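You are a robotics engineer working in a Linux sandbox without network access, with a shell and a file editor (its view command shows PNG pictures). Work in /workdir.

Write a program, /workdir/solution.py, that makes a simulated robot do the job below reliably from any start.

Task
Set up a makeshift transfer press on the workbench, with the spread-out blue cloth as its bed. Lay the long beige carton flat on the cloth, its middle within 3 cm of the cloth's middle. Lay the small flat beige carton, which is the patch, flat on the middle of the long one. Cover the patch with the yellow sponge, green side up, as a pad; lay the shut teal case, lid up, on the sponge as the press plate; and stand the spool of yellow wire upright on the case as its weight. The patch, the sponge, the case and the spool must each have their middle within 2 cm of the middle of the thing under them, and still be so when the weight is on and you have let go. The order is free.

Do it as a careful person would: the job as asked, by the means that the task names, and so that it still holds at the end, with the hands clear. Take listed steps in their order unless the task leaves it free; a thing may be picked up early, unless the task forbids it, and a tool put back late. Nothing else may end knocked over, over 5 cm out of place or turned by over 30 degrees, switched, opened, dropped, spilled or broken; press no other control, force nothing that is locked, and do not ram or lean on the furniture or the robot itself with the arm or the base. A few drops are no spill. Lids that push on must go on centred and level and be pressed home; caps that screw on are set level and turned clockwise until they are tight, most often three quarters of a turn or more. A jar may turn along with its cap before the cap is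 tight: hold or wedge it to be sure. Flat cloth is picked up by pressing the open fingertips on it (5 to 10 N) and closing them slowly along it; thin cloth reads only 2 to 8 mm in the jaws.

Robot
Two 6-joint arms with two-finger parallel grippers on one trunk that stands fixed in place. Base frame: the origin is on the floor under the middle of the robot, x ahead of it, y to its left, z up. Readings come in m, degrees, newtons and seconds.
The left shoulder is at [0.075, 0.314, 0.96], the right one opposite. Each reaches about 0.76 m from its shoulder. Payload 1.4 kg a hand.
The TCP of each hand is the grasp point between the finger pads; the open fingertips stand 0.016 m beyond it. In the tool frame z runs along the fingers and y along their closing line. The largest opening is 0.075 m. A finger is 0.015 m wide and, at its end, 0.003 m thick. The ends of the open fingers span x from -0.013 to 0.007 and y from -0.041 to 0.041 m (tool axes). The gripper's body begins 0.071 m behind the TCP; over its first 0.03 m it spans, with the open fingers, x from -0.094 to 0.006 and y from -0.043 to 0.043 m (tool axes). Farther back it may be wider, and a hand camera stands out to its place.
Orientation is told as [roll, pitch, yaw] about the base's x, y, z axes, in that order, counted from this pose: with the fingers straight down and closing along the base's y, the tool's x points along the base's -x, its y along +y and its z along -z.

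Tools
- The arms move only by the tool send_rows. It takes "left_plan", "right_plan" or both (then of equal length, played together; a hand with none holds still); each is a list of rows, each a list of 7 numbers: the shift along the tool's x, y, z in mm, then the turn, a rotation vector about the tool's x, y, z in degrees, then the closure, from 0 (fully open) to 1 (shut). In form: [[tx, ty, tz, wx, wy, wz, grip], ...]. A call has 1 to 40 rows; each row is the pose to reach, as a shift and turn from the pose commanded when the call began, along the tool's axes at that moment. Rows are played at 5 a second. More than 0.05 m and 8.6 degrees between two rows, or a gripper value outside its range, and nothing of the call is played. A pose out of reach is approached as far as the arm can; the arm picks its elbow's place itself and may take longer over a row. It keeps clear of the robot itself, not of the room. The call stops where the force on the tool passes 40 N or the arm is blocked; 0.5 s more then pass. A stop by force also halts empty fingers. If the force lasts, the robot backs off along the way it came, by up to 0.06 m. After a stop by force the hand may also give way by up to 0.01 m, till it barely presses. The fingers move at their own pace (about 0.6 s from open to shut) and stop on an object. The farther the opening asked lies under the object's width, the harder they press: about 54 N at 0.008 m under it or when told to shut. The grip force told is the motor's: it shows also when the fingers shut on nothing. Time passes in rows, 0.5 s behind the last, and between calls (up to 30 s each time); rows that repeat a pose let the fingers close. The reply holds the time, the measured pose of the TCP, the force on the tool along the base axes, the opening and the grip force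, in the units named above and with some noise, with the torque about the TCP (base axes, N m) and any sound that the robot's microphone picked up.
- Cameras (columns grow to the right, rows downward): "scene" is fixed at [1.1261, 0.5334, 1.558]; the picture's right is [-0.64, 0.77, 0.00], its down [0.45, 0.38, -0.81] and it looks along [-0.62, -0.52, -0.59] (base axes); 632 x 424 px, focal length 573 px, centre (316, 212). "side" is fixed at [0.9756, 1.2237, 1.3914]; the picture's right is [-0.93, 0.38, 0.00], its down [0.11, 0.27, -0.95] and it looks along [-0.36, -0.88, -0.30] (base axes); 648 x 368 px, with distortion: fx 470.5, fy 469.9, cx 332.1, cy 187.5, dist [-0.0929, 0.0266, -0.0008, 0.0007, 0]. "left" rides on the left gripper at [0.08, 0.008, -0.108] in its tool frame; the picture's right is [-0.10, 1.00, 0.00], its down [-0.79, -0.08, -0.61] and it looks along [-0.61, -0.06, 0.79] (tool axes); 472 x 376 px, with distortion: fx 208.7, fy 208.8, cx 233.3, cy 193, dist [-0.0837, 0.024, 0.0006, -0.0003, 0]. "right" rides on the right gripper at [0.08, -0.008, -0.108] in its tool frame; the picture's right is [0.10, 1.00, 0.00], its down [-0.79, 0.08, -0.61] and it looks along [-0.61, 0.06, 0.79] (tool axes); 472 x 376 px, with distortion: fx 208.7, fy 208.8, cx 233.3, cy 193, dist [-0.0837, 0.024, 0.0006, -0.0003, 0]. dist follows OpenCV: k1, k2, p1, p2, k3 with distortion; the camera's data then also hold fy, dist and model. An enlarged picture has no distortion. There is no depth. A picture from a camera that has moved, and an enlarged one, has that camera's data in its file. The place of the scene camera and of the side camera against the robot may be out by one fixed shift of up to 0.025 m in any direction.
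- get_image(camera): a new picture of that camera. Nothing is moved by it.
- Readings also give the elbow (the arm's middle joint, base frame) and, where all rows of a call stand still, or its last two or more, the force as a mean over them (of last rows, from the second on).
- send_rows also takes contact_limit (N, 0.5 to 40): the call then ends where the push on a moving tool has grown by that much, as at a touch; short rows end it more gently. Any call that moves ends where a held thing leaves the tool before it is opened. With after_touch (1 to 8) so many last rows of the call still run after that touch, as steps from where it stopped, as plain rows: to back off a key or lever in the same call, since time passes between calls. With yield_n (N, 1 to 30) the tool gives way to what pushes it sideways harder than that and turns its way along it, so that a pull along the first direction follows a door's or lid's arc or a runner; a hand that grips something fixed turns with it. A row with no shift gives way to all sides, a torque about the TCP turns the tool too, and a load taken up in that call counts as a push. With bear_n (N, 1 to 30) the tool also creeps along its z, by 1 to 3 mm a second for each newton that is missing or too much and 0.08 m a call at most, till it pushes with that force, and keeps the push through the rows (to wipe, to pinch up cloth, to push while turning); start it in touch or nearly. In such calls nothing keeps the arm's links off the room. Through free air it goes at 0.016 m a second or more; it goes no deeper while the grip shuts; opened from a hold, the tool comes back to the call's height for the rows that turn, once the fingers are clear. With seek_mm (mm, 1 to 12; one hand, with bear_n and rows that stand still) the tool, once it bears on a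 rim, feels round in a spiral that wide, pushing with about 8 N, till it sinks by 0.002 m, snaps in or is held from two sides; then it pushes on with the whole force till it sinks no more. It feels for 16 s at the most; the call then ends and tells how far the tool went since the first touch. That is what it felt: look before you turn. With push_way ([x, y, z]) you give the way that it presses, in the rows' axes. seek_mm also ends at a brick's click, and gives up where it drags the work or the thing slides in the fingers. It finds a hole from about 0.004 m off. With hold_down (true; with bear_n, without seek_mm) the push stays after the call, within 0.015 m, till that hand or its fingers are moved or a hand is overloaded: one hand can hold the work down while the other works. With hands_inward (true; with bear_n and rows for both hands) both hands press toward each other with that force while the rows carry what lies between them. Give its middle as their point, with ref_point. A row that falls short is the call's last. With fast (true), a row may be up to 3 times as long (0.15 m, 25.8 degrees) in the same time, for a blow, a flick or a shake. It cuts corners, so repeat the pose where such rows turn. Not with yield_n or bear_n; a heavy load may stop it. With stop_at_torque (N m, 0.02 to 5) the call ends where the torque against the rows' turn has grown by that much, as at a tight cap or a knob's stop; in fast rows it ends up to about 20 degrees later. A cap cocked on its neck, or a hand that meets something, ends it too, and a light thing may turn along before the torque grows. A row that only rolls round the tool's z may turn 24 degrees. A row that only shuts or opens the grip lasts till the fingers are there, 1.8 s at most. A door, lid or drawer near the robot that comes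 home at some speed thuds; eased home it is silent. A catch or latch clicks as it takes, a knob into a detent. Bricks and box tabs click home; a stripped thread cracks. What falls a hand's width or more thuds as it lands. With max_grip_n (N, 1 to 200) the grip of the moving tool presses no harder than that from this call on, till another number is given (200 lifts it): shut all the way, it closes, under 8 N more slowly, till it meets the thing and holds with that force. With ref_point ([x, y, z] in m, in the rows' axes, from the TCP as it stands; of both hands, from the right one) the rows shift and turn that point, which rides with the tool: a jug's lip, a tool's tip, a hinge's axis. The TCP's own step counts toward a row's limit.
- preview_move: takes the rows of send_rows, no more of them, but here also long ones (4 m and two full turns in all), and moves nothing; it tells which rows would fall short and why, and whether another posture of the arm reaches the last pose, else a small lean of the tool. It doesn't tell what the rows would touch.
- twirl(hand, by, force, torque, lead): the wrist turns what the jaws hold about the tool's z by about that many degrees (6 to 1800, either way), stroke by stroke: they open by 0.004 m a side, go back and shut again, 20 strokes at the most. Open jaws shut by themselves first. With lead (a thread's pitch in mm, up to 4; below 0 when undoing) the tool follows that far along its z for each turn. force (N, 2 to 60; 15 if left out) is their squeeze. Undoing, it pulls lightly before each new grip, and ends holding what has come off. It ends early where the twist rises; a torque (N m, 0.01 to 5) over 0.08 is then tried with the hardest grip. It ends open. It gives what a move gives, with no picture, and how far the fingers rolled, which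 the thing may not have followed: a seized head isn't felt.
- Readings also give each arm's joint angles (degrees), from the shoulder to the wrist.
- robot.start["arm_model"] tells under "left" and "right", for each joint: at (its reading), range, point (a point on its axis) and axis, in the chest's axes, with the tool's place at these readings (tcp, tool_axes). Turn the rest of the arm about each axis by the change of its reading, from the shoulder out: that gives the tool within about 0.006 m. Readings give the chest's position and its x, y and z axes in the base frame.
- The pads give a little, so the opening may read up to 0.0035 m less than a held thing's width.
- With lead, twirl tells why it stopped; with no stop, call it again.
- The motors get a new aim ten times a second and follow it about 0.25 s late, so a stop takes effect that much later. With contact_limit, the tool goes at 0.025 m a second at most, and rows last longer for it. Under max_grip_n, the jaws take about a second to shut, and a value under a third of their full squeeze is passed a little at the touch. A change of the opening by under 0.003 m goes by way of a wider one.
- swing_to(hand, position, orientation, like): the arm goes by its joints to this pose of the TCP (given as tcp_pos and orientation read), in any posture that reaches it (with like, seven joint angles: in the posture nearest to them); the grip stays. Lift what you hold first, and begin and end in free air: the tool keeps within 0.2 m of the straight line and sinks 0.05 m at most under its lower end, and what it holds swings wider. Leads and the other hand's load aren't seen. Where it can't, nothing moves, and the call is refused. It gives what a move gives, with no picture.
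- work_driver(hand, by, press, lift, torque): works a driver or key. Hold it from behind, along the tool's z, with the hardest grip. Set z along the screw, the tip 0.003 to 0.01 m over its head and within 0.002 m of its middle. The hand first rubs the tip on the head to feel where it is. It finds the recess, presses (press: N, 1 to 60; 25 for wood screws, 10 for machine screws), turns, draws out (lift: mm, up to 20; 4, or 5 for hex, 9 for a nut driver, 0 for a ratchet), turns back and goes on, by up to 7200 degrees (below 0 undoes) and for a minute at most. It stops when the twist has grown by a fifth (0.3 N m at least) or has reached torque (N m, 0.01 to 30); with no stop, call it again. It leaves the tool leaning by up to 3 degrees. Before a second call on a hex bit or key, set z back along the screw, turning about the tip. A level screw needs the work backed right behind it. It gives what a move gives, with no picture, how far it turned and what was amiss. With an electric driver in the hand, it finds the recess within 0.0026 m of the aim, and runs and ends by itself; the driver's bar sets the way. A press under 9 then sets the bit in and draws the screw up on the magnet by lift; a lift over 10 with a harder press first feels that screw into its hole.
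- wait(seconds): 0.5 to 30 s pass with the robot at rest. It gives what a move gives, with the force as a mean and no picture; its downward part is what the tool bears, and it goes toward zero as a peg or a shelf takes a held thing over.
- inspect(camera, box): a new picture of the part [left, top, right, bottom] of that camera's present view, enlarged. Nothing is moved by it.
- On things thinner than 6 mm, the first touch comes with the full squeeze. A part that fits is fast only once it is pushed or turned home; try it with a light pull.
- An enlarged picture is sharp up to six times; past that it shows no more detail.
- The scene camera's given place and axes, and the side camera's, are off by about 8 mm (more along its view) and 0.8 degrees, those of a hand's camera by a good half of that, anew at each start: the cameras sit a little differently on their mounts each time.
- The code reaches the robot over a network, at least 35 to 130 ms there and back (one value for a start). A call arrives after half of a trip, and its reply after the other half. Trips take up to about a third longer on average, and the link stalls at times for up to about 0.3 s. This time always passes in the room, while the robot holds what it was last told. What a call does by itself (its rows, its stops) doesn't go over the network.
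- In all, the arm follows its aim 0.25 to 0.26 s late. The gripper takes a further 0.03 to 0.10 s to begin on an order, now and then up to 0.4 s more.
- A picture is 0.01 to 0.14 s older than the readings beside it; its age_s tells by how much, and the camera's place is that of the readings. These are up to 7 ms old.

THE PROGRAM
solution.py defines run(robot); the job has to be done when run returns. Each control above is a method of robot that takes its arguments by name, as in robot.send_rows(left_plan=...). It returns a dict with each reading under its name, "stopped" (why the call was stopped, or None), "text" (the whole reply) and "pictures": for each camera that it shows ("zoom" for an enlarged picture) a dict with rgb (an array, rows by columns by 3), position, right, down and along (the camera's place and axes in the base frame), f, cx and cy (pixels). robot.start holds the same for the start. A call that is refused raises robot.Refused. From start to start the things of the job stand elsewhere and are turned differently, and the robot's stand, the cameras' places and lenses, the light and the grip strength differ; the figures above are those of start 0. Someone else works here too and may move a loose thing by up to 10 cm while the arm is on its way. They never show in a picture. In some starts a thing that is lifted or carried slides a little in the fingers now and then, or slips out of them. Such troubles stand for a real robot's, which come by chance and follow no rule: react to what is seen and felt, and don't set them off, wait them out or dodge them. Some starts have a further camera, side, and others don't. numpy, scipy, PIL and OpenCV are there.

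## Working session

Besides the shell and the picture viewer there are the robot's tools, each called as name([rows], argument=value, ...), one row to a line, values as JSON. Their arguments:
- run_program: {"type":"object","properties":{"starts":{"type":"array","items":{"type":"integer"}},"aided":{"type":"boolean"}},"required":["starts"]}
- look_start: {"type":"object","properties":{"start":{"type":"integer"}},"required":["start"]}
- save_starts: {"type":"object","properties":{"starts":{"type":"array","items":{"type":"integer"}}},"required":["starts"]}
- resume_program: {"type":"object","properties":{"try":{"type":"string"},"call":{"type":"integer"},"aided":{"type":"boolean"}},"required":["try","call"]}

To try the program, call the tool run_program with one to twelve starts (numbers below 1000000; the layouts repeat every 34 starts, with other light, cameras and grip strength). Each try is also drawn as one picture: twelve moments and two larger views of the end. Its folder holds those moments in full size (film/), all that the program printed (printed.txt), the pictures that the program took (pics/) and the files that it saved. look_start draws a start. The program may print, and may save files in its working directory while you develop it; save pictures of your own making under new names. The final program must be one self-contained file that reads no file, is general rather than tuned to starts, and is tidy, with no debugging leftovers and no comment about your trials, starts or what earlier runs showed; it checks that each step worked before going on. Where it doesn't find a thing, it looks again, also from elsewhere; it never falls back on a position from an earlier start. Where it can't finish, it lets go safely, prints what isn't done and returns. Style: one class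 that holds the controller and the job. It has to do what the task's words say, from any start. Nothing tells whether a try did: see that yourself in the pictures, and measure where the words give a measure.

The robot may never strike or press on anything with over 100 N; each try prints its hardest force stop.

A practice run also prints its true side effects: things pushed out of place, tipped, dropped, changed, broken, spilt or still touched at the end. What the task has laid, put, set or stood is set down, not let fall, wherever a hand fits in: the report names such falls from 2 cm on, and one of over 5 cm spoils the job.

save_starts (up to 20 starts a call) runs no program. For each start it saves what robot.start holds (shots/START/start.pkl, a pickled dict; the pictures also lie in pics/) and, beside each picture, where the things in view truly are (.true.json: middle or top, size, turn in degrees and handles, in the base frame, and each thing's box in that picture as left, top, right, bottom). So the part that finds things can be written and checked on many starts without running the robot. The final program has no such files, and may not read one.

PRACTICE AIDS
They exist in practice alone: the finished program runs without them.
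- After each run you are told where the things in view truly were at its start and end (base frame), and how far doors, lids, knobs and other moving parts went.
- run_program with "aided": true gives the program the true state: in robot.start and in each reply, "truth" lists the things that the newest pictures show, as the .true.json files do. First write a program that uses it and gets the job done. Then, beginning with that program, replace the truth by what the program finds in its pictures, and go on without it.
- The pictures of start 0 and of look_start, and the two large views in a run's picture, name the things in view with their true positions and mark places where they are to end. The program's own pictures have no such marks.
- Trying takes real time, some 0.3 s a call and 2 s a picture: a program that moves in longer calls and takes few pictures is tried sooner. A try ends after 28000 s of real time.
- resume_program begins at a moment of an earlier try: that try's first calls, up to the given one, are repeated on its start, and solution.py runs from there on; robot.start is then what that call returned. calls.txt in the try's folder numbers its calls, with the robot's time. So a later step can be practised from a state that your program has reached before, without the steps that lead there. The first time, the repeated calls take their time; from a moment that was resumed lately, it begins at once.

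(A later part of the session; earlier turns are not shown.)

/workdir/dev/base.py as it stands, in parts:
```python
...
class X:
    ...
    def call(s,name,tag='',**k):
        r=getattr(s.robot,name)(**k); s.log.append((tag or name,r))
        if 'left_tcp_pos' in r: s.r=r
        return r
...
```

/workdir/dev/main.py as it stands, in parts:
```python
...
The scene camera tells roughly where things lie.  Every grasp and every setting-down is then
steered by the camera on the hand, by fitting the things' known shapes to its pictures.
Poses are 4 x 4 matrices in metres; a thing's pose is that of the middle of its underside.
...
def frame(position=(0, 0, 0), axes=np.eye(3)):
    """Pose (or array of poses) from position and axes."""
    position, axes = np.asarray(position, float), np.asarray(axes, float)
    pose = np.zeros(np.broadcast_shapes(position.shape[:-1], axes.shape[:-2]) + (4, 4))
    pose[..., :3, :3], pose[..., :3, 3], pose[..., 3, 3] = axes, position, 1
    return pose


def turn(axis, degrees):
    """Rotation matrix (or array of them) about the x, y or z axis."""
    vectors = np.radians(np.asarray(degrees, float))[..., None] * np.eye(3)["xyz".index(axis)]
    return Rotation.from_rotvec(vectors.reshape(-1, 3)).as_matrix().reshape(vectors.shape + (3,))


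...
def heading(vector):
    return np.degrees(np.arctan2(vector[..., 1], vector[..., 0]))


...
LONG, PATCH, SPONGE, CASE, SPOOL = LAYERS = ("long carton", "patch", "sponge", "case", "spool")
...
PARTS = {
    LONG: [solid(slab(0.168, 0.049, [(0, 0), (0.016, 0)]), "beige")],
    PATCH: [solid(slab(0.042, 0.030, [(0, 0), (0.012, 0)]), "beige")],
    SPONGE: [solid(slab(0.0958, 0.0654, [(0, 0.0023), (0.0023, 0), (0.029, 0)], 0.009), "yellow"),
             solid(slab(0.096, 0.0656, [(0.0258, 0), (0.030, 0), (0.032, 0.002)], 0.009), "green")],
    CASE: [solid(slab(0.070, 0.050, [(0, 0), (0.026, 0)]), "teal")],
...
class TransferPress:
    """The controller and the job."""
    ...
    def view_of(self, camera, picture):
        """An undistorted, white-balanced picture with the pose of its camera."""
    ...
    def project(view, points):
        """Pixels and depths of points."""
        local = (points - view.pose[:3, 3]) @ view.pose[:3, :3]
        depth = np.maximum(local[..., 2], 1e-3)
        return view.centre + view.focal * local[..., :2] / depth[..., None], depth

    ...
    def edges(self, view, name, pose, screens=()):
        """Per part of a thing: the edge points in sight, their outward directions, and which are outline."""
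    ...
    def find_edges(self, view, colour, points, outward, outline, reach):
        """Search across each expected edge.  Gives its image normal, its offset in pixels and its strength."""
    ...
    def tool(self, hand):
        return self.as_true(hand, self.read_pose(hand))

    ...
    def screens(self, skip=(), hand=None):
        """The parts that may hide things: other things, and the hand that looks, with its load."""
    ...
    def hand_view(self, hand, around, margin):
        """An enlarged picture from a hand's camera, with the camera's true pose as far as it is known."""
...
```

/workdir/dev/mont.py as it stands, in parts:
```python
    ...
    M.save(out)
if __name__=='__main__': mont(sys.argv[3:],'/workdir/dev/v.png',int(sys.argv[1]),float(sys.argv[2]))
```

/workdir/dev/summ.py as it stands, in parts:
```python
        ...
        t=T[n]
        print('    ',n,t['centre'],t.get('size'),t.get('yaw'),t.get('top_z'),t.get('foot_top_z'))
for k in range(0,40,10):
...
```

```bash
cd /workdir; cat dev/tp.py dev/t4.py dev/lay.py; ls runs/009_start25 runs/009_start8 shots/0 shots/0/pics; cat runs/009_start25/verbose.txt | cut -c1-220
```

```text
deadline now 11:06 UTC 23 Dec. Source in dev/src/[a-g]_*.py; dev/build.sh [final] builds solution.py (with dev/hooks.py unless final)
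import pickle,sys,glob,time,numpy as np
np.set_printoptions(precision=2,suppress=True,linewidth=200)
from lay import truth
src=''.join(open(f'/workdir/dev/src/{n}.py').read() for n in('a_geom','b_things'))+'class P:\n    def __init__(s): s.errors={h:(np.zeros(3),np.zeros(3)) for h in HANDS}\n'+open('/workdir/dev/src/d_plan.py').read()
exec(src)
from tv import true_poses
p=P()
q=np.array([20,30,80,40,25,-33.]); print(p.joints_for('left',p.pose_for('left',q)))
for s in range(34):
    T=truth(s); B=true_poses(T.values()); mid=np.array(T['microfibre cloth']['centre']); o=f'{s:2d} '; z=CLOTH_TOP; t=time.time()
    for n in LAYERS:
        goal=np.array([mid[0],mid[1],z]); b=p.plan(n,goal,B)
        if b is None: o+=f'{n[:4]} {"NONE":30s}'
        else:
            L=np.linalg.inv(B[n])@b.pose; tilt=np.degrees(np.arccos(-b.pose[2,2])); off=np.linalg.norm((L@[*PAD,1])[:2])
            o+=f'{n[:4]} '+f'{b.hand[0]} t{tilt:.0f} o{off*1000:.0f} c{b.cost:.1f} s{p.slack(b.hand,b.pose)*1000:.0f}{"" if b.direct else " HO"} {"".join(x[0].upper() for x in b.blockers)}'.ljust(30)
        B[n]=frame(goal,turn('z',heading(goal-ARM_BASE[b.hand if b else 'right']))); z+=SIZE[n][2]
    print(o,f'{time.time()-t:.1f}')
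# scene survey on the saved starts
import pickle,time,numpy as np,sys
from main import *
from tv import true_poses
from lay import truth
np.set_printoptions(precision=0,suppress=True,linewidth=200)
class R:
    def __init__(s,st): s.start=st
    def get_image(s,camera): return s.start
for s in map(int,sys.argv[1:]) if sys.argv[1:] else range(40):
    st=pickle.load(open(f'/workdir/shots/{s}/start.pkl','rb')); p=TransferPress(R(st)); t=time.time(); p.survey(); T=truth(s); B=true_poses(T.values())
    d={n:(p.places[n]-B[n])[:2,3]*1000 for n in p.places}; m=np.median(list(d.values()),0)
    print(s,m,'cloth',None if p.middle is None else (p.middle-T['microfibre cloth']['centre'][:2])*1000-m,*[f"{n[:4]} {d[n]-m} {wrap(heading(p.places[n][:3,0])-heading(B[n][:3,0]),180)*(n!=SPOOL):.0f}" if n in d else f'{n[:4]} MISSING' for n in LAYERS],f'{time.time()-t:.1f}s')
import pickle,json,glob,numpy as np
def truth(s):
    T={}
    for f in glob.glob(f'/workdir/shots/{s}/pics/*.true.json'):
        for t in json.load(open(f))['things']: T[t['name']]=t
    return T
N={'cloth':'microfibre cloth','long':'test leads carton','patch':'bits carton','sponge':'sponge','case':'teal bit case','spool':'small yellow wire spool'}
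if __name__=='__main__':
  for s in range(34):
    T=truth(s); o=f'{s:2d} '
    for k,n in N.items():
        c=np.array(T[n]['centre'])
        o+=f"{k} {np.hypot(c[0]-.06,c[1]-.3):.3f}/{np.hypot(c[0]-.06,c[1]+.3):.3f}  "
    C=np.array(T['sponge']['corners']); e=C[2]-C[1]; 
    print(o, 'sp', np.round(np.linalg.norm(C[:,:2]-np.roll(C[:,:2],1,0),axis=1),3))
runs/009_start25:
calls.txt
film.png
log.pkl
printed.txt
solution.py
verbose.txt

runs/009_start8:
calls.txt
film.png
log.pkl
printed.txt
solution.py
verbose.txt

shots/0:
pics
start.pkl

shots/0/pics:
000_left.json
000_left.png
000_left.true.json
000_right.json
000_right.png
000_right.true.json
000_scene.json
000_scene.png
000_scene.true.json
000_side.json
000_side.png
000_side.true.json
[2] glide left [ 305.3  302.2 1028.3] y-179 t30.0 miss [-0.7 -3.  -0.3] calls 1 slack 54 F [1.7, -0.8, 2.8] gap 0.0749
[3] travel left [ 340.   302.5 1080. ] y-179 t28.0 miss [ 0.5  5.3 -0.1] calls 1 slack 32 F [-2.8, -0.2, -4.4] gap 0.0749
[5] glide right [ 497.7 -300.  1036.1] y180 t30.0 miss [-0.1 -1.7 -3.6] calls 1 slack 53 F [7.4, -0.7, 3.7] gap 0.075
[6] travel right [ 340. -300. 1080.] y180 t28.0 miss [-0.5  2.6  2.9] calls 1 slack 32 F [2.6, -0.4, 2.7] gap 0.075
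[7] survey [480.2 -40.7] [0.474, -0.069, 0.903] []
[7]        long carton [662.6 201.3 900. ] y-1 t0.0 TRUE [656. 169. 908.] y180 t0
[7]        patch [494.4 200.1 900. ] y77 t0.0 TRUE [489. 167. 906.] y79 t0
[7]        sponge [ 461.6 -328.1  900. ] y-2 t0.0 TRUE [ 462. -352.  916.] y90 tNone
[7]        case [402.3 189.  900. ] y-1 t0.0 TRUE [399. 155. 908.] y180 t0
[7]        spool [ 632.9 -340.5  900. ] y-0 t0.0 TRUE [ 633. -360.  920.] y45 t0
[7] == pick ['long carton', 'left'] clock 8.8 real 7
[8] travel left [ 402.5   22.3 1000. ] y141 t24.0 miss [-2.3 -2.8  1.3] calls 1 slack 50 F [-4.3, 4.2, -3.1] gap 0.0749
[9] calib left [ 3.1 -0.6  6.7] {'scene': array([ 0.1, -0.3,  5. ]), 'right': array([ 0.1, -0.3,  5.1]), 'left': array([ 0.2, -0.3,  5.1]), 'side': array([ 0.1, -0.3,  5.1])}
[10] travel left [618.3 201.9 999.9] y179 t38.0 miss [-2.   1.6 -0.2] calls 1 slack 10 F [-12.9, 2.6, -5.4] gap 0.0749
[11] look left True err [-13.9  29.7   5.9] [ 0.5 -3.2 -0.5] {'long carton': 0.94}
[11]        long carton [662.6 201.3 900. ] y-1 t0.0 TRUE [656. 169. 908.] y180 t0
[12] glide left [618.  201.9 947.6] y179 t42.0 miss [1.6 1.6 1.3] calls 1 slack 22 F [-0.7, 1.0, 1.1] gap 0.0749
[13] look left True err [-18.3  33.6   4.6] [ 0.6 -2.9 -0.5] {'long carton': 0.85}
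[13]        long carton [662.6 201.3 900. ] y-1 t0.0 TRUE [656. 169. 908.] y180 t0
[15] glide left [627.4 201.7 919.6] y179 t42.0 miss [-0.5  0.8 -0.8] calls 2 slack 19 F [-0.1, -0.8, 0.6] gap 0.0749
[16] grip left (1.0, 30) 0.049 27.9
[17] glide left [627.  203.2 963.4] y179 t41.8 miss [-4.4  0.5 -8.5] calls 1 slack 2 F [-10.4, 2.6, -3.0] gap 0.049
[17] == put ['left', True] clock 30.2 real 23
[18] travel left [452.5 -18.3 969.4] y141 t41.8 miss [-2.1 -3.9 -6.1] calls 1 slack 55 F [3.1, -1.5, -1.3] gap 0.049
[19] look left False err [-18.3  33.6   4.6] [ 0.6 -2.9 -0.5] {}
[19]        held long carton 0.66 [-17.6   0.3  39.2] [480.5 -47.1 945.4] y-39 t1.3 TRUE [475. -66. 952.] y141 t1
[24] glide left [449.8 -16.5 936.5] y141 t40.4 miss [ 1.   1.7 -0.1] calls 5 slack 67 F [3.7, -2.0, 0.1] gap 0.049
[25] look left False err [-18.3  33.6   4.6] [ 0.6 -2.9 -0.5] {}
[25]        held long carton 0.77 [-17.5   0.4  39.5] [481.7 -38.6 917.6] y-38 t2.3 TRUE [475. -59. 924.] y142 t2
[30] glide left [449.1 -17.3 923.8] y138 t40.3 miss [ 1.1 -1.2  2.1] calls 5 slack 71 F [-1.2, 0.5, -1.0] gap 0.049
[31] grip left (0.0,) 0.0749 0.0
[32] glide left [434.   -6.7 985.8] y138 t40.5 miss [-1.2  2.5 -8.4] calls 1 slack 59 F [0.7, 0.0, -2.0] gap 0.0749
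[33] look left True err [-10.3  29.    3.2] [ 0.5 -3.4 -0.5] {'long carton': 0.96}
[33]        long carton [481.6 -41.7 906. ] y-38 t0.0 TRUE [476. -63. 913.] y142 t0
[34] travel left [ 340.   302.5 1080. ] y-179 t28.0 miss [-1.7 -5.   1.6] calls 1 slack 26 F [2.1, -0.8, 2.6] gap 0.0749
[35] survey [480.2 -41. ] [0.474, -0.069, 0.903] ['long carton']
[35]        patch [494.4 200.1 900. ] y78 t0.0 TRUE [489. 167. 906.] y79 t0
[35]        sponge [ 461.6 -328.1  900. ] y-2 t0.0 TRUE [ 462. -352.  916.] y90 tNone
[35]        case [402.3 189.  900. ] y-1 t0.0 TRUE [399. 155. 908.] y180 t0
[35]        spool [ 633.  -340.5  900. ] y3 t0.0 TRUE [ 633. -360.  920.] y45 t0
[35]        long carton [481.6 -41.7 906. ] y-38 t0.0 TRUE [476. -63. 913.] y142 t0
[35] == pick ['patch', 'left'] clock 53.9 real 51
[36] travel left [465.7 206.4 999.4] y168 t38.0 miss [1.  4.9 3. ] calls 1 slack 88 F [-4.1, 2.4, -2.1] gap 0.0749
[37] look left True err [-2.1 33.6  7.5] [ 0.8 -2.5 -0.7] {'patch': 0.72}
[37]        patch [494.4 200.1 900. ] y79 t0.0 TRUE [489. 167. 906.] y79 t0
[38] glide left [482.5 202.5 943.4] y169 t38.0 miss [-1.   1.  -1.7] calls 1 slack 115 F [0.0, 0.3, 1.1] gap 0.0749
[39] look left True err [ 0.8 33.2  6.7] [ 0.9 -1.7 -0.8] {'patch': 0.85}
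[39]        patch [494.4 200.1 900. ] y79 t0.0 TRUE [489. 167. 906.] y79 t0
[42] glide left [489.8 201.  919.4] y169 t38.0 miss [-1.   0.8 -0.3] calls 3 slack 128 F [-4.6, 2.5, -0.6] gap 0.0749
[43] grip left (1.0, 15) 0.0412 16.2
[44] glide left [489.  202.1 964.3] y169 t37.8 miss [-1.   0.4 -3.6] calls 1 slack 107 F [1.4, -0.2, -2.6] gap 0.0412
[44] == put ['left', True] clock 68.8 real 61
[45] travel left [477.  -38.3 986.3] y141 t37.8 miss [-1.5 -0.4  5.1] calls 1 slack 21 F [-4.1, 5.1, -3.3] gap 0.0412
[46] look left True err [ 0.8 21.   4.5] [ 0.9 -1.4 -0.8] {'long carton': 1.0}
[46]        long carton [481.6 -41.7 906. ] y-38 t0.0 TRUE [476. -63. 913.] y142 t0
[46]        held patch 0.99 [ 6.4 -0.1 19. ] [480.5 -55.3 970.3] y51 t1.0 TRUE [474. -76. 976.] y51 t1
[51] glide left [476.2 -37.5 952.8] y141 t38.6 miss [3.1 1.1 1.5] calls 5 slack 49 F [-6.6, 5.7, -2.8] gap 0.0412
[52] look left True err [-10.3  25.9   4.6] [ 0.8 -1.3 -0.7] {'long carton': 0.54}
[52]        long carton [481.6 -41.7 906. ] y-38 t0.0 TRUE [476. -63. 913.] y142 t0
[52]        held patch 1.0 [ 6.6 -0.  18.8] [473.6 -35.4 935.6] y52 t0.6 TRUE [476. -62. 941.] y52 t2
[57] glide left [476.4 -37.8 939.8] y141 t38.4 miss [-1.8 -2.4  0.3] calls 5 slack 43 F [0.5, 0.7, -0.7] gap 0.0412
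[58] grip left (0.0,) 0.075 0.1
[59] glide left [460.3 -28.3 999.6] y140 t38.1 miss [-0.2  0.2 -8.6] calls 1 slack 30 F [1.4, 0.1, -2.4] gap 0.075
[60] look left True err [ 1.2 20.1  3.3] [ 0.7 -1.5 -0.6] {'long carton': 1.0, 'patch': 0.59}
[60]        long carton [481.1 -41.7 905.5] y-38 t0.2 TRUE [476. -62. 913.] y142 t0
[60]        patch [486.2 -43.6 924.3] y51 t0.6 TRUE [485. -69. 927.] y51 t0
[61] travel left [ 340.   302.5 1080. ] y-179 t28.0 miss [-1.2  5.   2.7] calls 1 slack 30 F [2.2, -2.2, 0.6] gap 0.075
[62] survey [480.2 -41. ] [0.474, -0.069, 0.903] ['long carton', 'patch']
[62]        sponge [ 461.6 -328.1  900. ] y-2 t0.0 TRUE [ 462. -352.  916.] y90 tNone
[62]        case [402.3 189.  900. ] y-1 t0.0 TRUE [399. 155. 908.] y180 t0
[62]        spool [ 633.  -340.5  900. ] y3 t0.0 TRUE [ 633. -360.  920.] y45 t0
[62]        long carton [481.1 -41.7 905.5] y-38 t0.2 TRUE [476. -62. 913.] y142 t0
[62]        patch [486.2 -43.6 924.3] y51 t0.6 TRUE [485. -69. 927.] y51 t0
[62] == pick ['sponge', 'right'] clock 93.7 real 85
[63] travel right [ 395.1  -93.4 1000. ] y-148 t24.0 miss [ 3.9 -1.2 -0.4] calls 1 slack 58 F [-3.8, -2.7, -2.2] gap 0.075
[65] travel right [ 354.1  -38.4 1000. ] y-138 t24.0 miss [-3.9 -1.3 -3.5] calls 1 slack 58 F [4.4, 3.9, 1.3] gap 0.075
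[66] calib right [ 6.6 -1.7  0.4] {'scene': array([ 0.1, -0.3,  5. ]), 'right': array([ 0.1, -0.3,  5.1]), 'left': array([ 0.2, -0.3,  5.1]), 'side': array([ 0.1, -0.3,  5.1])}
[67] travel right [ 436.5 -327.4 1005.3] y178 t32.0 miss [3.1 0.3 1.8] calls 1 slack 79 F [2.4, -0.6, 0.9] gap 0.075
[68] look right True err [-3.6 25.2 -8.3] [ 0.6  4.6 -0.4] {'sponge': 0.99}
[68]        sponge [ 461.6 -328.1  900. ] y0 t0.0 TRUE [ 462. -352.  916.] y90 tNone
[69] glide right [ 446.  -328.1  969.3] y-180 t32.0 miss [-0.6  0.   2.1] calls 1 slack 104 F [-0.9, 0.4, 2.6] gap 0.075
[70] look right True err [-3.  26.7 -9.7] [ 0.3  4.8 -0.2] {'sponge': 0.99}
[70]        sponge [ 461.6 -328.1  900. ] y0 t0.0 TRUE [ 462. -352.  916.] y90 tNone
[71] glide right [ 457.7 -328.1  925.3] y-180 t32.0 miss [ 0.1  0.1 -0.1] calls 1 slack 124 F [-1.1, 0.6, 1.7] gap 0.075
[72] grip right (1.0, 6) 0.0558 4.3
[73] glide right [ 457.6 -327.7  967.4] y-180 t32.2 miss [-0.1  0.3  1. ] calls 1 slack 105 F [-3.2, 1.3, -2.7] gap 0.0558
[73] == put ['right', True] clock 113.0 real 104
[74] travel right [ 482.9  -45.8 1003.6] y-149 t32.2 miss [ 2.  -4.5  2.5] calls 1 slack 69 F [-3.9, -3.2, -2.8] gap 0.0558
[75] look right True err [10.4  8.5 -9.7] [ 1.1  4.9 -0.8] {'long carton': 0.65, 'patch': 0.21}
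[75]        long carton [480.9 -41.7 905.4] y-38 t0.2 TRUE [476. -62. 913.] y142 t0
[75]        patch [486.2 -43.6 924.3] y51 t0.6 TRUE [485. -69. 927.] y51 t0
[75]        held sponge 0.99 [ 8.3  0.6 21.9] [502.3 -66.2 983.2] y30 t1.9 TRUE [ 494.  -87. 1000.] y90 tNone
[80] glide right [482.9 -46.5 971.3] y-149 t31.7 miss [-1.1  4.2  0.6] calls 5 slack 89 F [2.7, 1.5, 2.1] gap 0.0558
[81] look right True err [ 10.1   7.9 -10.3] [ 1.4  4.6 -1. ] {'long carton': 0.62, 'patch': 0.12}
[81]        long carton [480.7 -41.5 905.4] y-38 t0.2 TRUE [476. -62. 913.] y142 t0
[81]        patch [486.2 -43.6 924.3] y51 t0.6 TRUE [485. -69. 927.] y51 t0
[81]        held sponge 0.99 [ 8.6  0.6 21.6] [484.6 -39.7 948.5] y32 t1.0 TRUE [478. -61. 965.] y90 tNone
[86] glide right [483.1 -46.3 958.2] y-149 t31.6 miss [ 0.8 -1.2 -1.6] calls 5 slack 94 F [4.8, 3.5, 1.3] gap 0.0558
[87] grip right (0.0,) 0.0748 0.1
[88] glide right [ 469.9  -55.6 1015. ] y-150 t31.6 miss [ 0.2 -0.3  0.9] calls 1 slack 73 F [0.5, -0.1, -0.5] gap 0.0748
[89] look right True err [10.   7.8 -9.5] [ 1.3  4.6 -0.9] {'long carton': 0.71, 'patch': 0.0, 'sponge': 0.99}
[89]        long carton [480.8 -41.5 906.1] y-38 t0.2 TRUE [476. -62. 913.] y142 t0
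[89]        patch [486.2 -43.6 924.3] y51 t0.6 TRUE [485. -69. 927.] y51 t0
[89]        sponge [486.1 -44.8 933.6] y30 t0.1 TRUE [481. -65. 949.] y90 tNone
[90] travel right [ 340. -300. 1080.] y180 t28.0 miss [-2.1  3.5  0.7] calls 1 slack 37 F [2.8, 0.2, 2.7] gap 0.0748
[91] survey [480.2 -41. ] [0.474, -0.069, 0.903] ['long carton', 'patch', 'sponge']
[91]        case [402.3 189.  900. ] y-1 t0.0 TRUE [399. 155. 908.] y180 t0
[91]        spool [ 633.  -340.5  900. ] y3 t0.0 TRUE [ 633. -360.  920.] y45 t0
[91]        long carton [480.8 -41.5 906.1] y-38 t0.2 TRUE [476. -62. 913.] y142 t0
[91]        patch [486.2 -43.6 924.3] y51 t0.6 TRUE [485. -69. 927.] y51 t0
[91]        sponge [486.1 -44.8 933.6] y30 t0.1 TRUE [481. -65. 949.] y90 tNone
[91] == pick ['case', 'left'] clock 137.2 real 140
[92] travel left [ 372.9  189.6 1000.9] y179 t38.0 miss [ 0.5 -1.9 -0.1] calls 1 slack 87 F [2.5, -1.0, 3.7] gap 0.075
[93] look left True err [-3.2 32.2  6.9] [ 1.2 -1.2 -1. ] {'case': 1.0}
[93]        case [402.3 189.  900. ] y-0 t0.0 TRUE [399. 155. 908.] y180 t0
[94] glide left [384.3 189.2 958.6] y180 t42.0 miss [-0.9 -0.5  1.6] calls 1 slack 119 F [-0.5, -0.1, 2.5] gap 0.075
[95] look left True err [-3.4 32.   6.5] [ 1.5 -1.  -1.2] {'case': 1.0}
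[95]        case [402.3 189.  900. ] y-0 t0.0 TRUE [399. 155. 908.] y180 t0
[100] glide left [397.  189.1 920.6] y180 t42.0 miss [-0.8 -1.9 -0.5] calls 5 slack 112 F [-2.4, 0.3, -0.5] gap 0.075
[101] grip left (1.0, 20) 0.0497 16.6
[102] glide left [397.3 186.  966.1] y-180 t41.8 miss [-1.3  1.9 -3.2] calls 1 slack 117 F [-0.8, -0.5, -3.7] gap 0.0497
[102] == put ['left', True] clock 153.7 real 152
[103] travel left [ 482.6  -40.2 1031.6] y142 t41.8 miss [0.7 2.4 1.6] calls 1 slack 11 F [-4.7, 4.4, -3.7] gap 0.0497
[104] look left True err [ 1.3 19.9  4.3] [ 0.9 -0.9 -0.7] {'long carton': 0.4, 'patch': 0.0, 'sponge': 0.99}
[104]        long carton [480.8 -41.5 906.1] y-38 t0.2 TRUE [476. -62. 913.] y142 t0
[104]        patch [486.2 -43.6 924.3] y51 t0.6 TRUE [485. -69. 927.] y51 t0
[104]        sponge [485.8 -44.9 933.6] y29 t0.6 TRUE [481. -65. 949.] y90 tNone
[104]        held case 0.84 [10.2 -0.  17.9] [ 491.3  -52.6 1010.8] y-39 t0.9 TRUE [ 484.  -72. 1018.] y141 t1
[106] glide left [483.  -40.6 997.7] y142 t42.1 miss [ 0.1 -0.4  0.8] calls 2 slack 39 F [3.4, -3.6, -0.3] gap 0.0497
[107] look left True err [-1.  18.2  3.9] [ 1.  -0.6 -0.8] {'long carton': 0.95, 'patch': 0.01, 'sponge': 0.82}
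[107]        long carton [480.8 -41.5 906.1] y-38 t0.2 TRUE [476. -62. 913.] y142 t0
[107]        patch [486.2 -43.6 924.3] y51 t0.6 TRUE [485. -69. 927.] y51 t0
[107]        sponge [485.6 -44.5 933.4] y30 t0.8 TRUE [481. -66. 949.] y90 tNone
[107]        held case 0.87 [10.3 -0.1 17.8] [483.7 -45.6 978.1] y-39 t0.4 TRUE [477. -66. 985.] y141 t0
[108] glide left [483.2 -40.7 984.5] y142 t42.0 miss [ 0.8 -0.2  0.4] calls 1 slack 46 F [5.6, -6.0, 2.5] gap 0.0497
[109] grip left (0.0,) 0.0748 0.0
[110] glide left [ 467.8  -28.5 1044.5] y142 t42.1 miss [1.4 1.3 0.1] calls 1 slack 30 F [0.3, -0.2, -3.9] gap 0.0748
[111] look left True err [-0.5 17.9  4.5] [ 0.9 -0.9 -0.7] {'long carton': 0.96, 'patch': 0.0, 'sponge': 0.98, 'case': 1.0}
[111]        long carton [480.8 -41.4 906.1] y-38 t0.1 TRUE [475. -62. 913.] y142 t0
[111]        patch [486.2 -43.6 924.3] y51 t0.6 TRUE [485. -69. 927.] y50 t0
[111]        sponge [485.6 -44.6 933.6] y30 t0.8 TRUE [480. -65. 949.] y90 tNone
[111]        case [486.7 -43.6 964.7] y-39 t0.2 TRUE [480. -64. 973.] y141 t0
[112] travel left [ 340.   302.5 1080. ] y-179 t28.0 miss [0.7 3.5 3.7] calls 1 slack 32 F [2.4, -0.5, 1.5] gap 0.0748
[113] survey [480.3 -40.8] [0.474, -0.069, 0.903] ['long carton', 'patch', 'sponge', 'case']
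[113]        spool [ 632.9 -340.5  900. ] y2 t0.0 TRUE [ 633. -360.  920.] y45 t0
[113]        long carton [480.8 -41.4 906.1] y-38 t0.1 TRUE [475. -62. 913.] y142 t0
[113]        patch [486.2 -43.6 924.3] y51 t0.6 TRUE [485. -69. 927.] y50 t0
[113]        sponge [485.6 -44.6 933.6] y30 t0.8 TRUE [480. -65. 949.] y90 tNone
[113]        case [486.7 -43.6 964.7] y-39 t0.2 TRUE [480. -64. 973.] y141 t0
[113] == pick ['spool', 'right'] clock 173.3 real 174
[114] travel right [ 608.1 -337.  1013.3] y172 t32.0 miss [ 2.8 -2.1  3.1] calls 1 slack 16 F [-7.9, 0.4, -4.3] gap 0.0748
[115] look right True err [ -3.3  22.1 -10.9] [ 1.1  5.2 -0.7] {'spool': 0.98}
[115]        spool [ 632.9 -340.5  900. ] y-0 t0.0 TRUE [ 633. -360.  920.] y45 t0
[116] glide right [ 615.2 -340.4  985.3] y180 t32.0 miss [-0.2  1.2  2.4] calls 1 slack 13 F [-11.1, 2.1, -4.3] gap 0.0748
[117] look right True err [ -3.3  22.7 -12.7] [ 0.5  5.2 -0.3] {'spool': 0.95}
[117]        spool [ 632.9 -340.5  900. ] y-3 t0.0 TRUE [ 633. -360.  920.] y45 t0
[122] glide right [ 629.  -340.3  933.3] y177 t32.0 miss [-2.3 -2.8 -1.7] calls 5 slack 25 F [7.9, -0.4, 3.3] gap 0.0748
[123] grip right (1.0, 20) 0.0545 16.8
[124] glide right [ 625.7 -343.6  973.6] y176 t30.8 miss [ 0.  -0.8  1. ] calls 1 slack 5 F [-11.4, 2.5, -5.1] gap 0.0545
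[124] == put ['right', True] clock 190.3 real 185
[125] travel right [ 480.   -47.  1064.3] y-149 t30.8 miss [ 0.5  0.3 -7.2] calls 1 slack 25 F [3.4, 0.2, 0.6] gap 0.0545
[126] look right True err [ 9.5  8.5 -9.6] [ 1.1  4.8 -0.7] {'long carton': 0.84, 'patch': 0.0, 'sponge': 0.94, 'case': 0.91}
[126]        long carton [480.5 -41.2 906.6] y-38 t0.4 TRUE [475. -62. 913.] y142 t0
[126]        patch [486.2 -43.6 924.3] y51 t0.6 TRUE [485. -69. 927.] y50 t0
[126]        sponge [485.9 -45.  933. ] y30 t1.0 TRUE [480. -65. 949.] y90 tNone
[126]        case [486.5 -41.9 965.1] y-39 t0.4 TRUE [480. -64. 973.] y141 t0
[126]        held spool 0.84 [10.4  0.9 27.3] [ 497.1  -58.4 1031.3] y32 t3.5 TRUE [ 493.  -77. 1049.] y79 t2
[131] glide right [ 481.3  -47.5 1031.7] y-149 t33.2 miss [ 2.5 -2.6 -0.4] calls 5 slack 59 F [7.0, 4.2, 3.5] gap 0.0545
[132] look right True err [  8.8   9.5 -10.1] [ 1.3  4.5 -0.8] {'long carton': 0.8, 'patch': 0.0, 'sponge': 0.93, 'case': 0.71}
[132]        long carton [480.5 -41.2 906.7] y-38 t0.3 TRUE [475. -62. 913.] y142 t0
[132]        patch [486.2 -43.6 924.3] y51 t0.6 TRUE [485. -69. 927.] y50 t0
[132]        sponge [485.9 -44.9 932.8] y29 t0.9 TRUE [480. -65. 949.] y90 tNone
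[132]        case [486.4 -42.2 965.6] y-39 t0.1 TRUE [480. -64. 973.] y141 t0
[132]        held spool 0.95 [10.7  0.8 26.9] [ 488.2  -45.9 1002.4] y31 t0.7 TRUE [ 485.  -65. 1019.] y79 t2
[137] glide right [ 481.4  -47.2 1018.9] y-149 t33.7 miss [0.2 0.5 0.3] calls 5 slack 68 F [-5.0, -0.9, -1.2] gap 0.0545
[138] grip right (0.0,) 0.0752 0.1
[139] glide right [ 466.5  -54.4 1078.4] y-148 t33.7 miss [-0.4 -0.  -0.4] calls 1 slack 39 F [-3.9, -1.4, -2.9] gap 0.0752
[140] look right True err [ 9.   7.1 -8.3] [ 0.8  4.  -0.5] {'long carton': 0.83, 'patch': 0.0, 'sponge': 0.91, 'case': 0.99, 'spool': 0.91}
[140]        long carton [480.4 -41.7 906.9] y-38 t0.6 TRUE [475. -62. 913.] y142 t0
[140]        patch [486.2 -43.6 924.3] y51 t0.6 TRUE [484. -69. 927.] y50 t0
[140]        sponge [485.9 -45.5 932.6] y30 t0.7 TRUE [480. -65. 948.] y90 tNone
[140]        case [486.5 -41.2 965.1] y-38 t0.6 TRUE [480. -61. 972.] y142 t1
[140]        spool [487.  -43.1 993. ] y29 t1.7 TRUE [ 483.  -61. 1010.] y79 t1
[141] travel right [ 340. -300. 1080.] y180 t28.0 miss [-1.3  2.1 -1. ] calls 1 slack 36 F [2.6, 1.3, 2.9] gap 0.0752
[141] real 219
```

View /workdir/runs/009_start25/film.png

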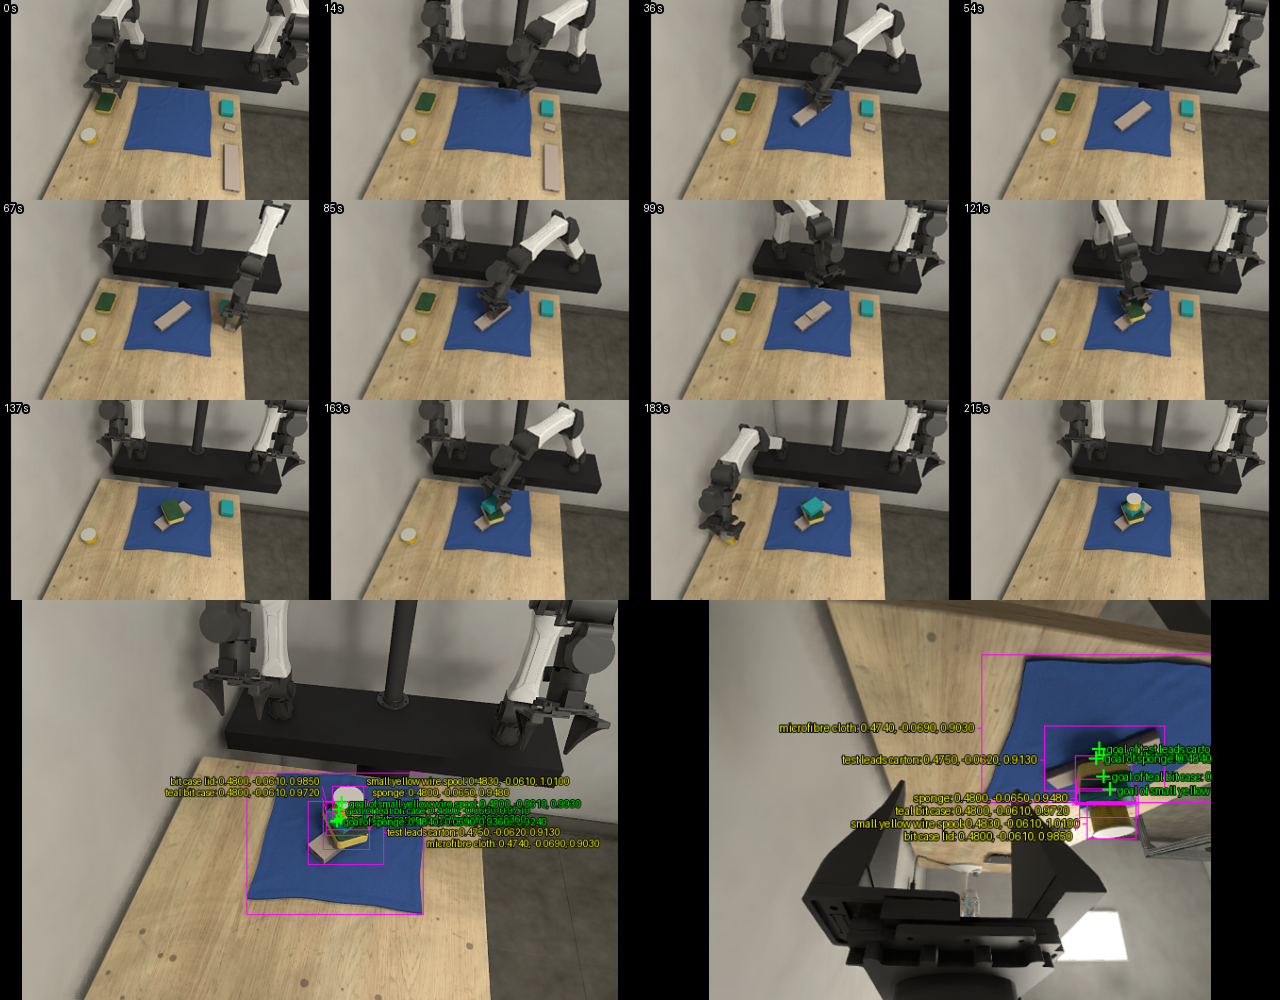

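```bash
cd /workdir/dev; cat > tv.py <<'EOF'
import pickle,sys,glob,time,copy,numpy as np
np.set_printoptions(precision=2,suppress=True,linewidth=200)
from main import *
TN={LONG:'test leads carton',PATCH:'bits carton',SPONGE:'sponge',CASE:'teal bit case',SPOOL:'small yellow wire spool'}
def true_poses(truth):
    T={t['name']:t for t in truth}; B={}
    for k,n in TN.items():
        if n not in T: continue
        t=T[n]; c=np.array(t['centre'],float)
        if k==SPONGE:
            C=np.array(t['corners']); e=max((C[1]-C[0],C[2]-C[1]),key=lambda e:np.hypot(*e[:2])); yaw=heading(e); c[2]-=.016
        else: yaw=t['yaw']+90; c[2]=t['foot_top_z'][0]
        B[k]=frame(c,turn('z',yaw))
    return B
def draw(p,view,poses,screens=(),z=2):
    im=cv2.resize(view.rgb.astype(np.uint8),None,fx=z,fy=z,interpolation=cv2.INTER_CUBIC)
    for n,T in poses.items():
        oth=[(q,poses[o]) for o in poses if o!=n for q in PARTS[o]]
        for col,pts,out,ol in p.edges(view,n,T,[*screens,*oth]):
            nr,off,st=p.find_edges(view,col,pts,out,ol,.001); px=p.project(view,pts)[0]
            for a,s,o in zip(px,st,off): cv2.circle(im,tuple(int(round(((v+.5)*z-.5)*8)) for v in a),10,(0,255,0) if s>.25 else (255,0,0),-1,cv2.LINE_AA,3)
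    return im
def sheet(ims,cols,out='/workdir/dev/v.png'):
    h=max(i.shape[0] for i in ims); w=max(i.shape[1] for i in ims); M=np.zeros((h*((len(ims)+cols-1)//cols),w*cols,3),np.uint8)
    for k,i in enumerate(ims): M[k//cols*h:k//cols*h+i.shape[0],k%cols*w:k%cols*w+i.shape[1]]=i
    cv2.imwrite(out,M[...,::-1])
class Replay:
    class Refused(Exception): pass
    def __init__(s,start): s.start=start; s.pic=None
    def get_image(s,**k): return {'pictures':s.pic}
    inspect=get_image
def load(run):
    start,log=pickle.load(open(f'/workdir/runs/{run}/log.pkl','rb')); return start,log
def revive(start,state,pic):
    r=Replay(start); p=TransferPress(r); p.__dict__.update(copy.deepcopy(state)); r.pic=pic; return p
EOF
cat > show.py <<'EOF'
# show.py run call... : overlays as logged
from tv import *
start,log=load(sys.argv[1]); ims=[]
for kind,n,b,args,pic,truth,a in log:
    if str(n) not in sys.argv[2:]: continue
    p=revive(start,a,pic)
    if kind=='survey':
        v=p.view_of('scene',list(pic.values())[0]); v.pose=p.scene_pose if p.scene_pose is not None else v.pose; im=draw(p,v,p.places,z=1)
    else:
        h=args[0]; v=p.hand_view(h,np.zeros((1,3)),0); poses={k:p.places[k] for k in (args[1] if kind=='look' else []) if k in p.places}
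        if h in p.held: poses[p.held[h][0]]=p.tool(h)@p.held[h][1]
        im=draw(p,v,poses,p.screens(LAYERS,h),z=1)
    cv2.putText(im,str(n),(4,16),0,.5,(255,255,0)); ims.append(im)
sheet(ims,min(3,len(ims)))
EOF
python show.py 009_start25 19 46 52 60 75 81 89 104 39; python - <<'EOF'
import sys; sys.path.insert(0,'/workdir/dev')
from tv import *
s,l=load('009_start8'); pic=l[0][4]['scene']; cv2.imwrite('/workdir/dev/v2.png',cv2.resize(pic['rgb'][...,::-1],None,fx=1.6,fy=1.6))
EOF
```

```text
(no output)
```

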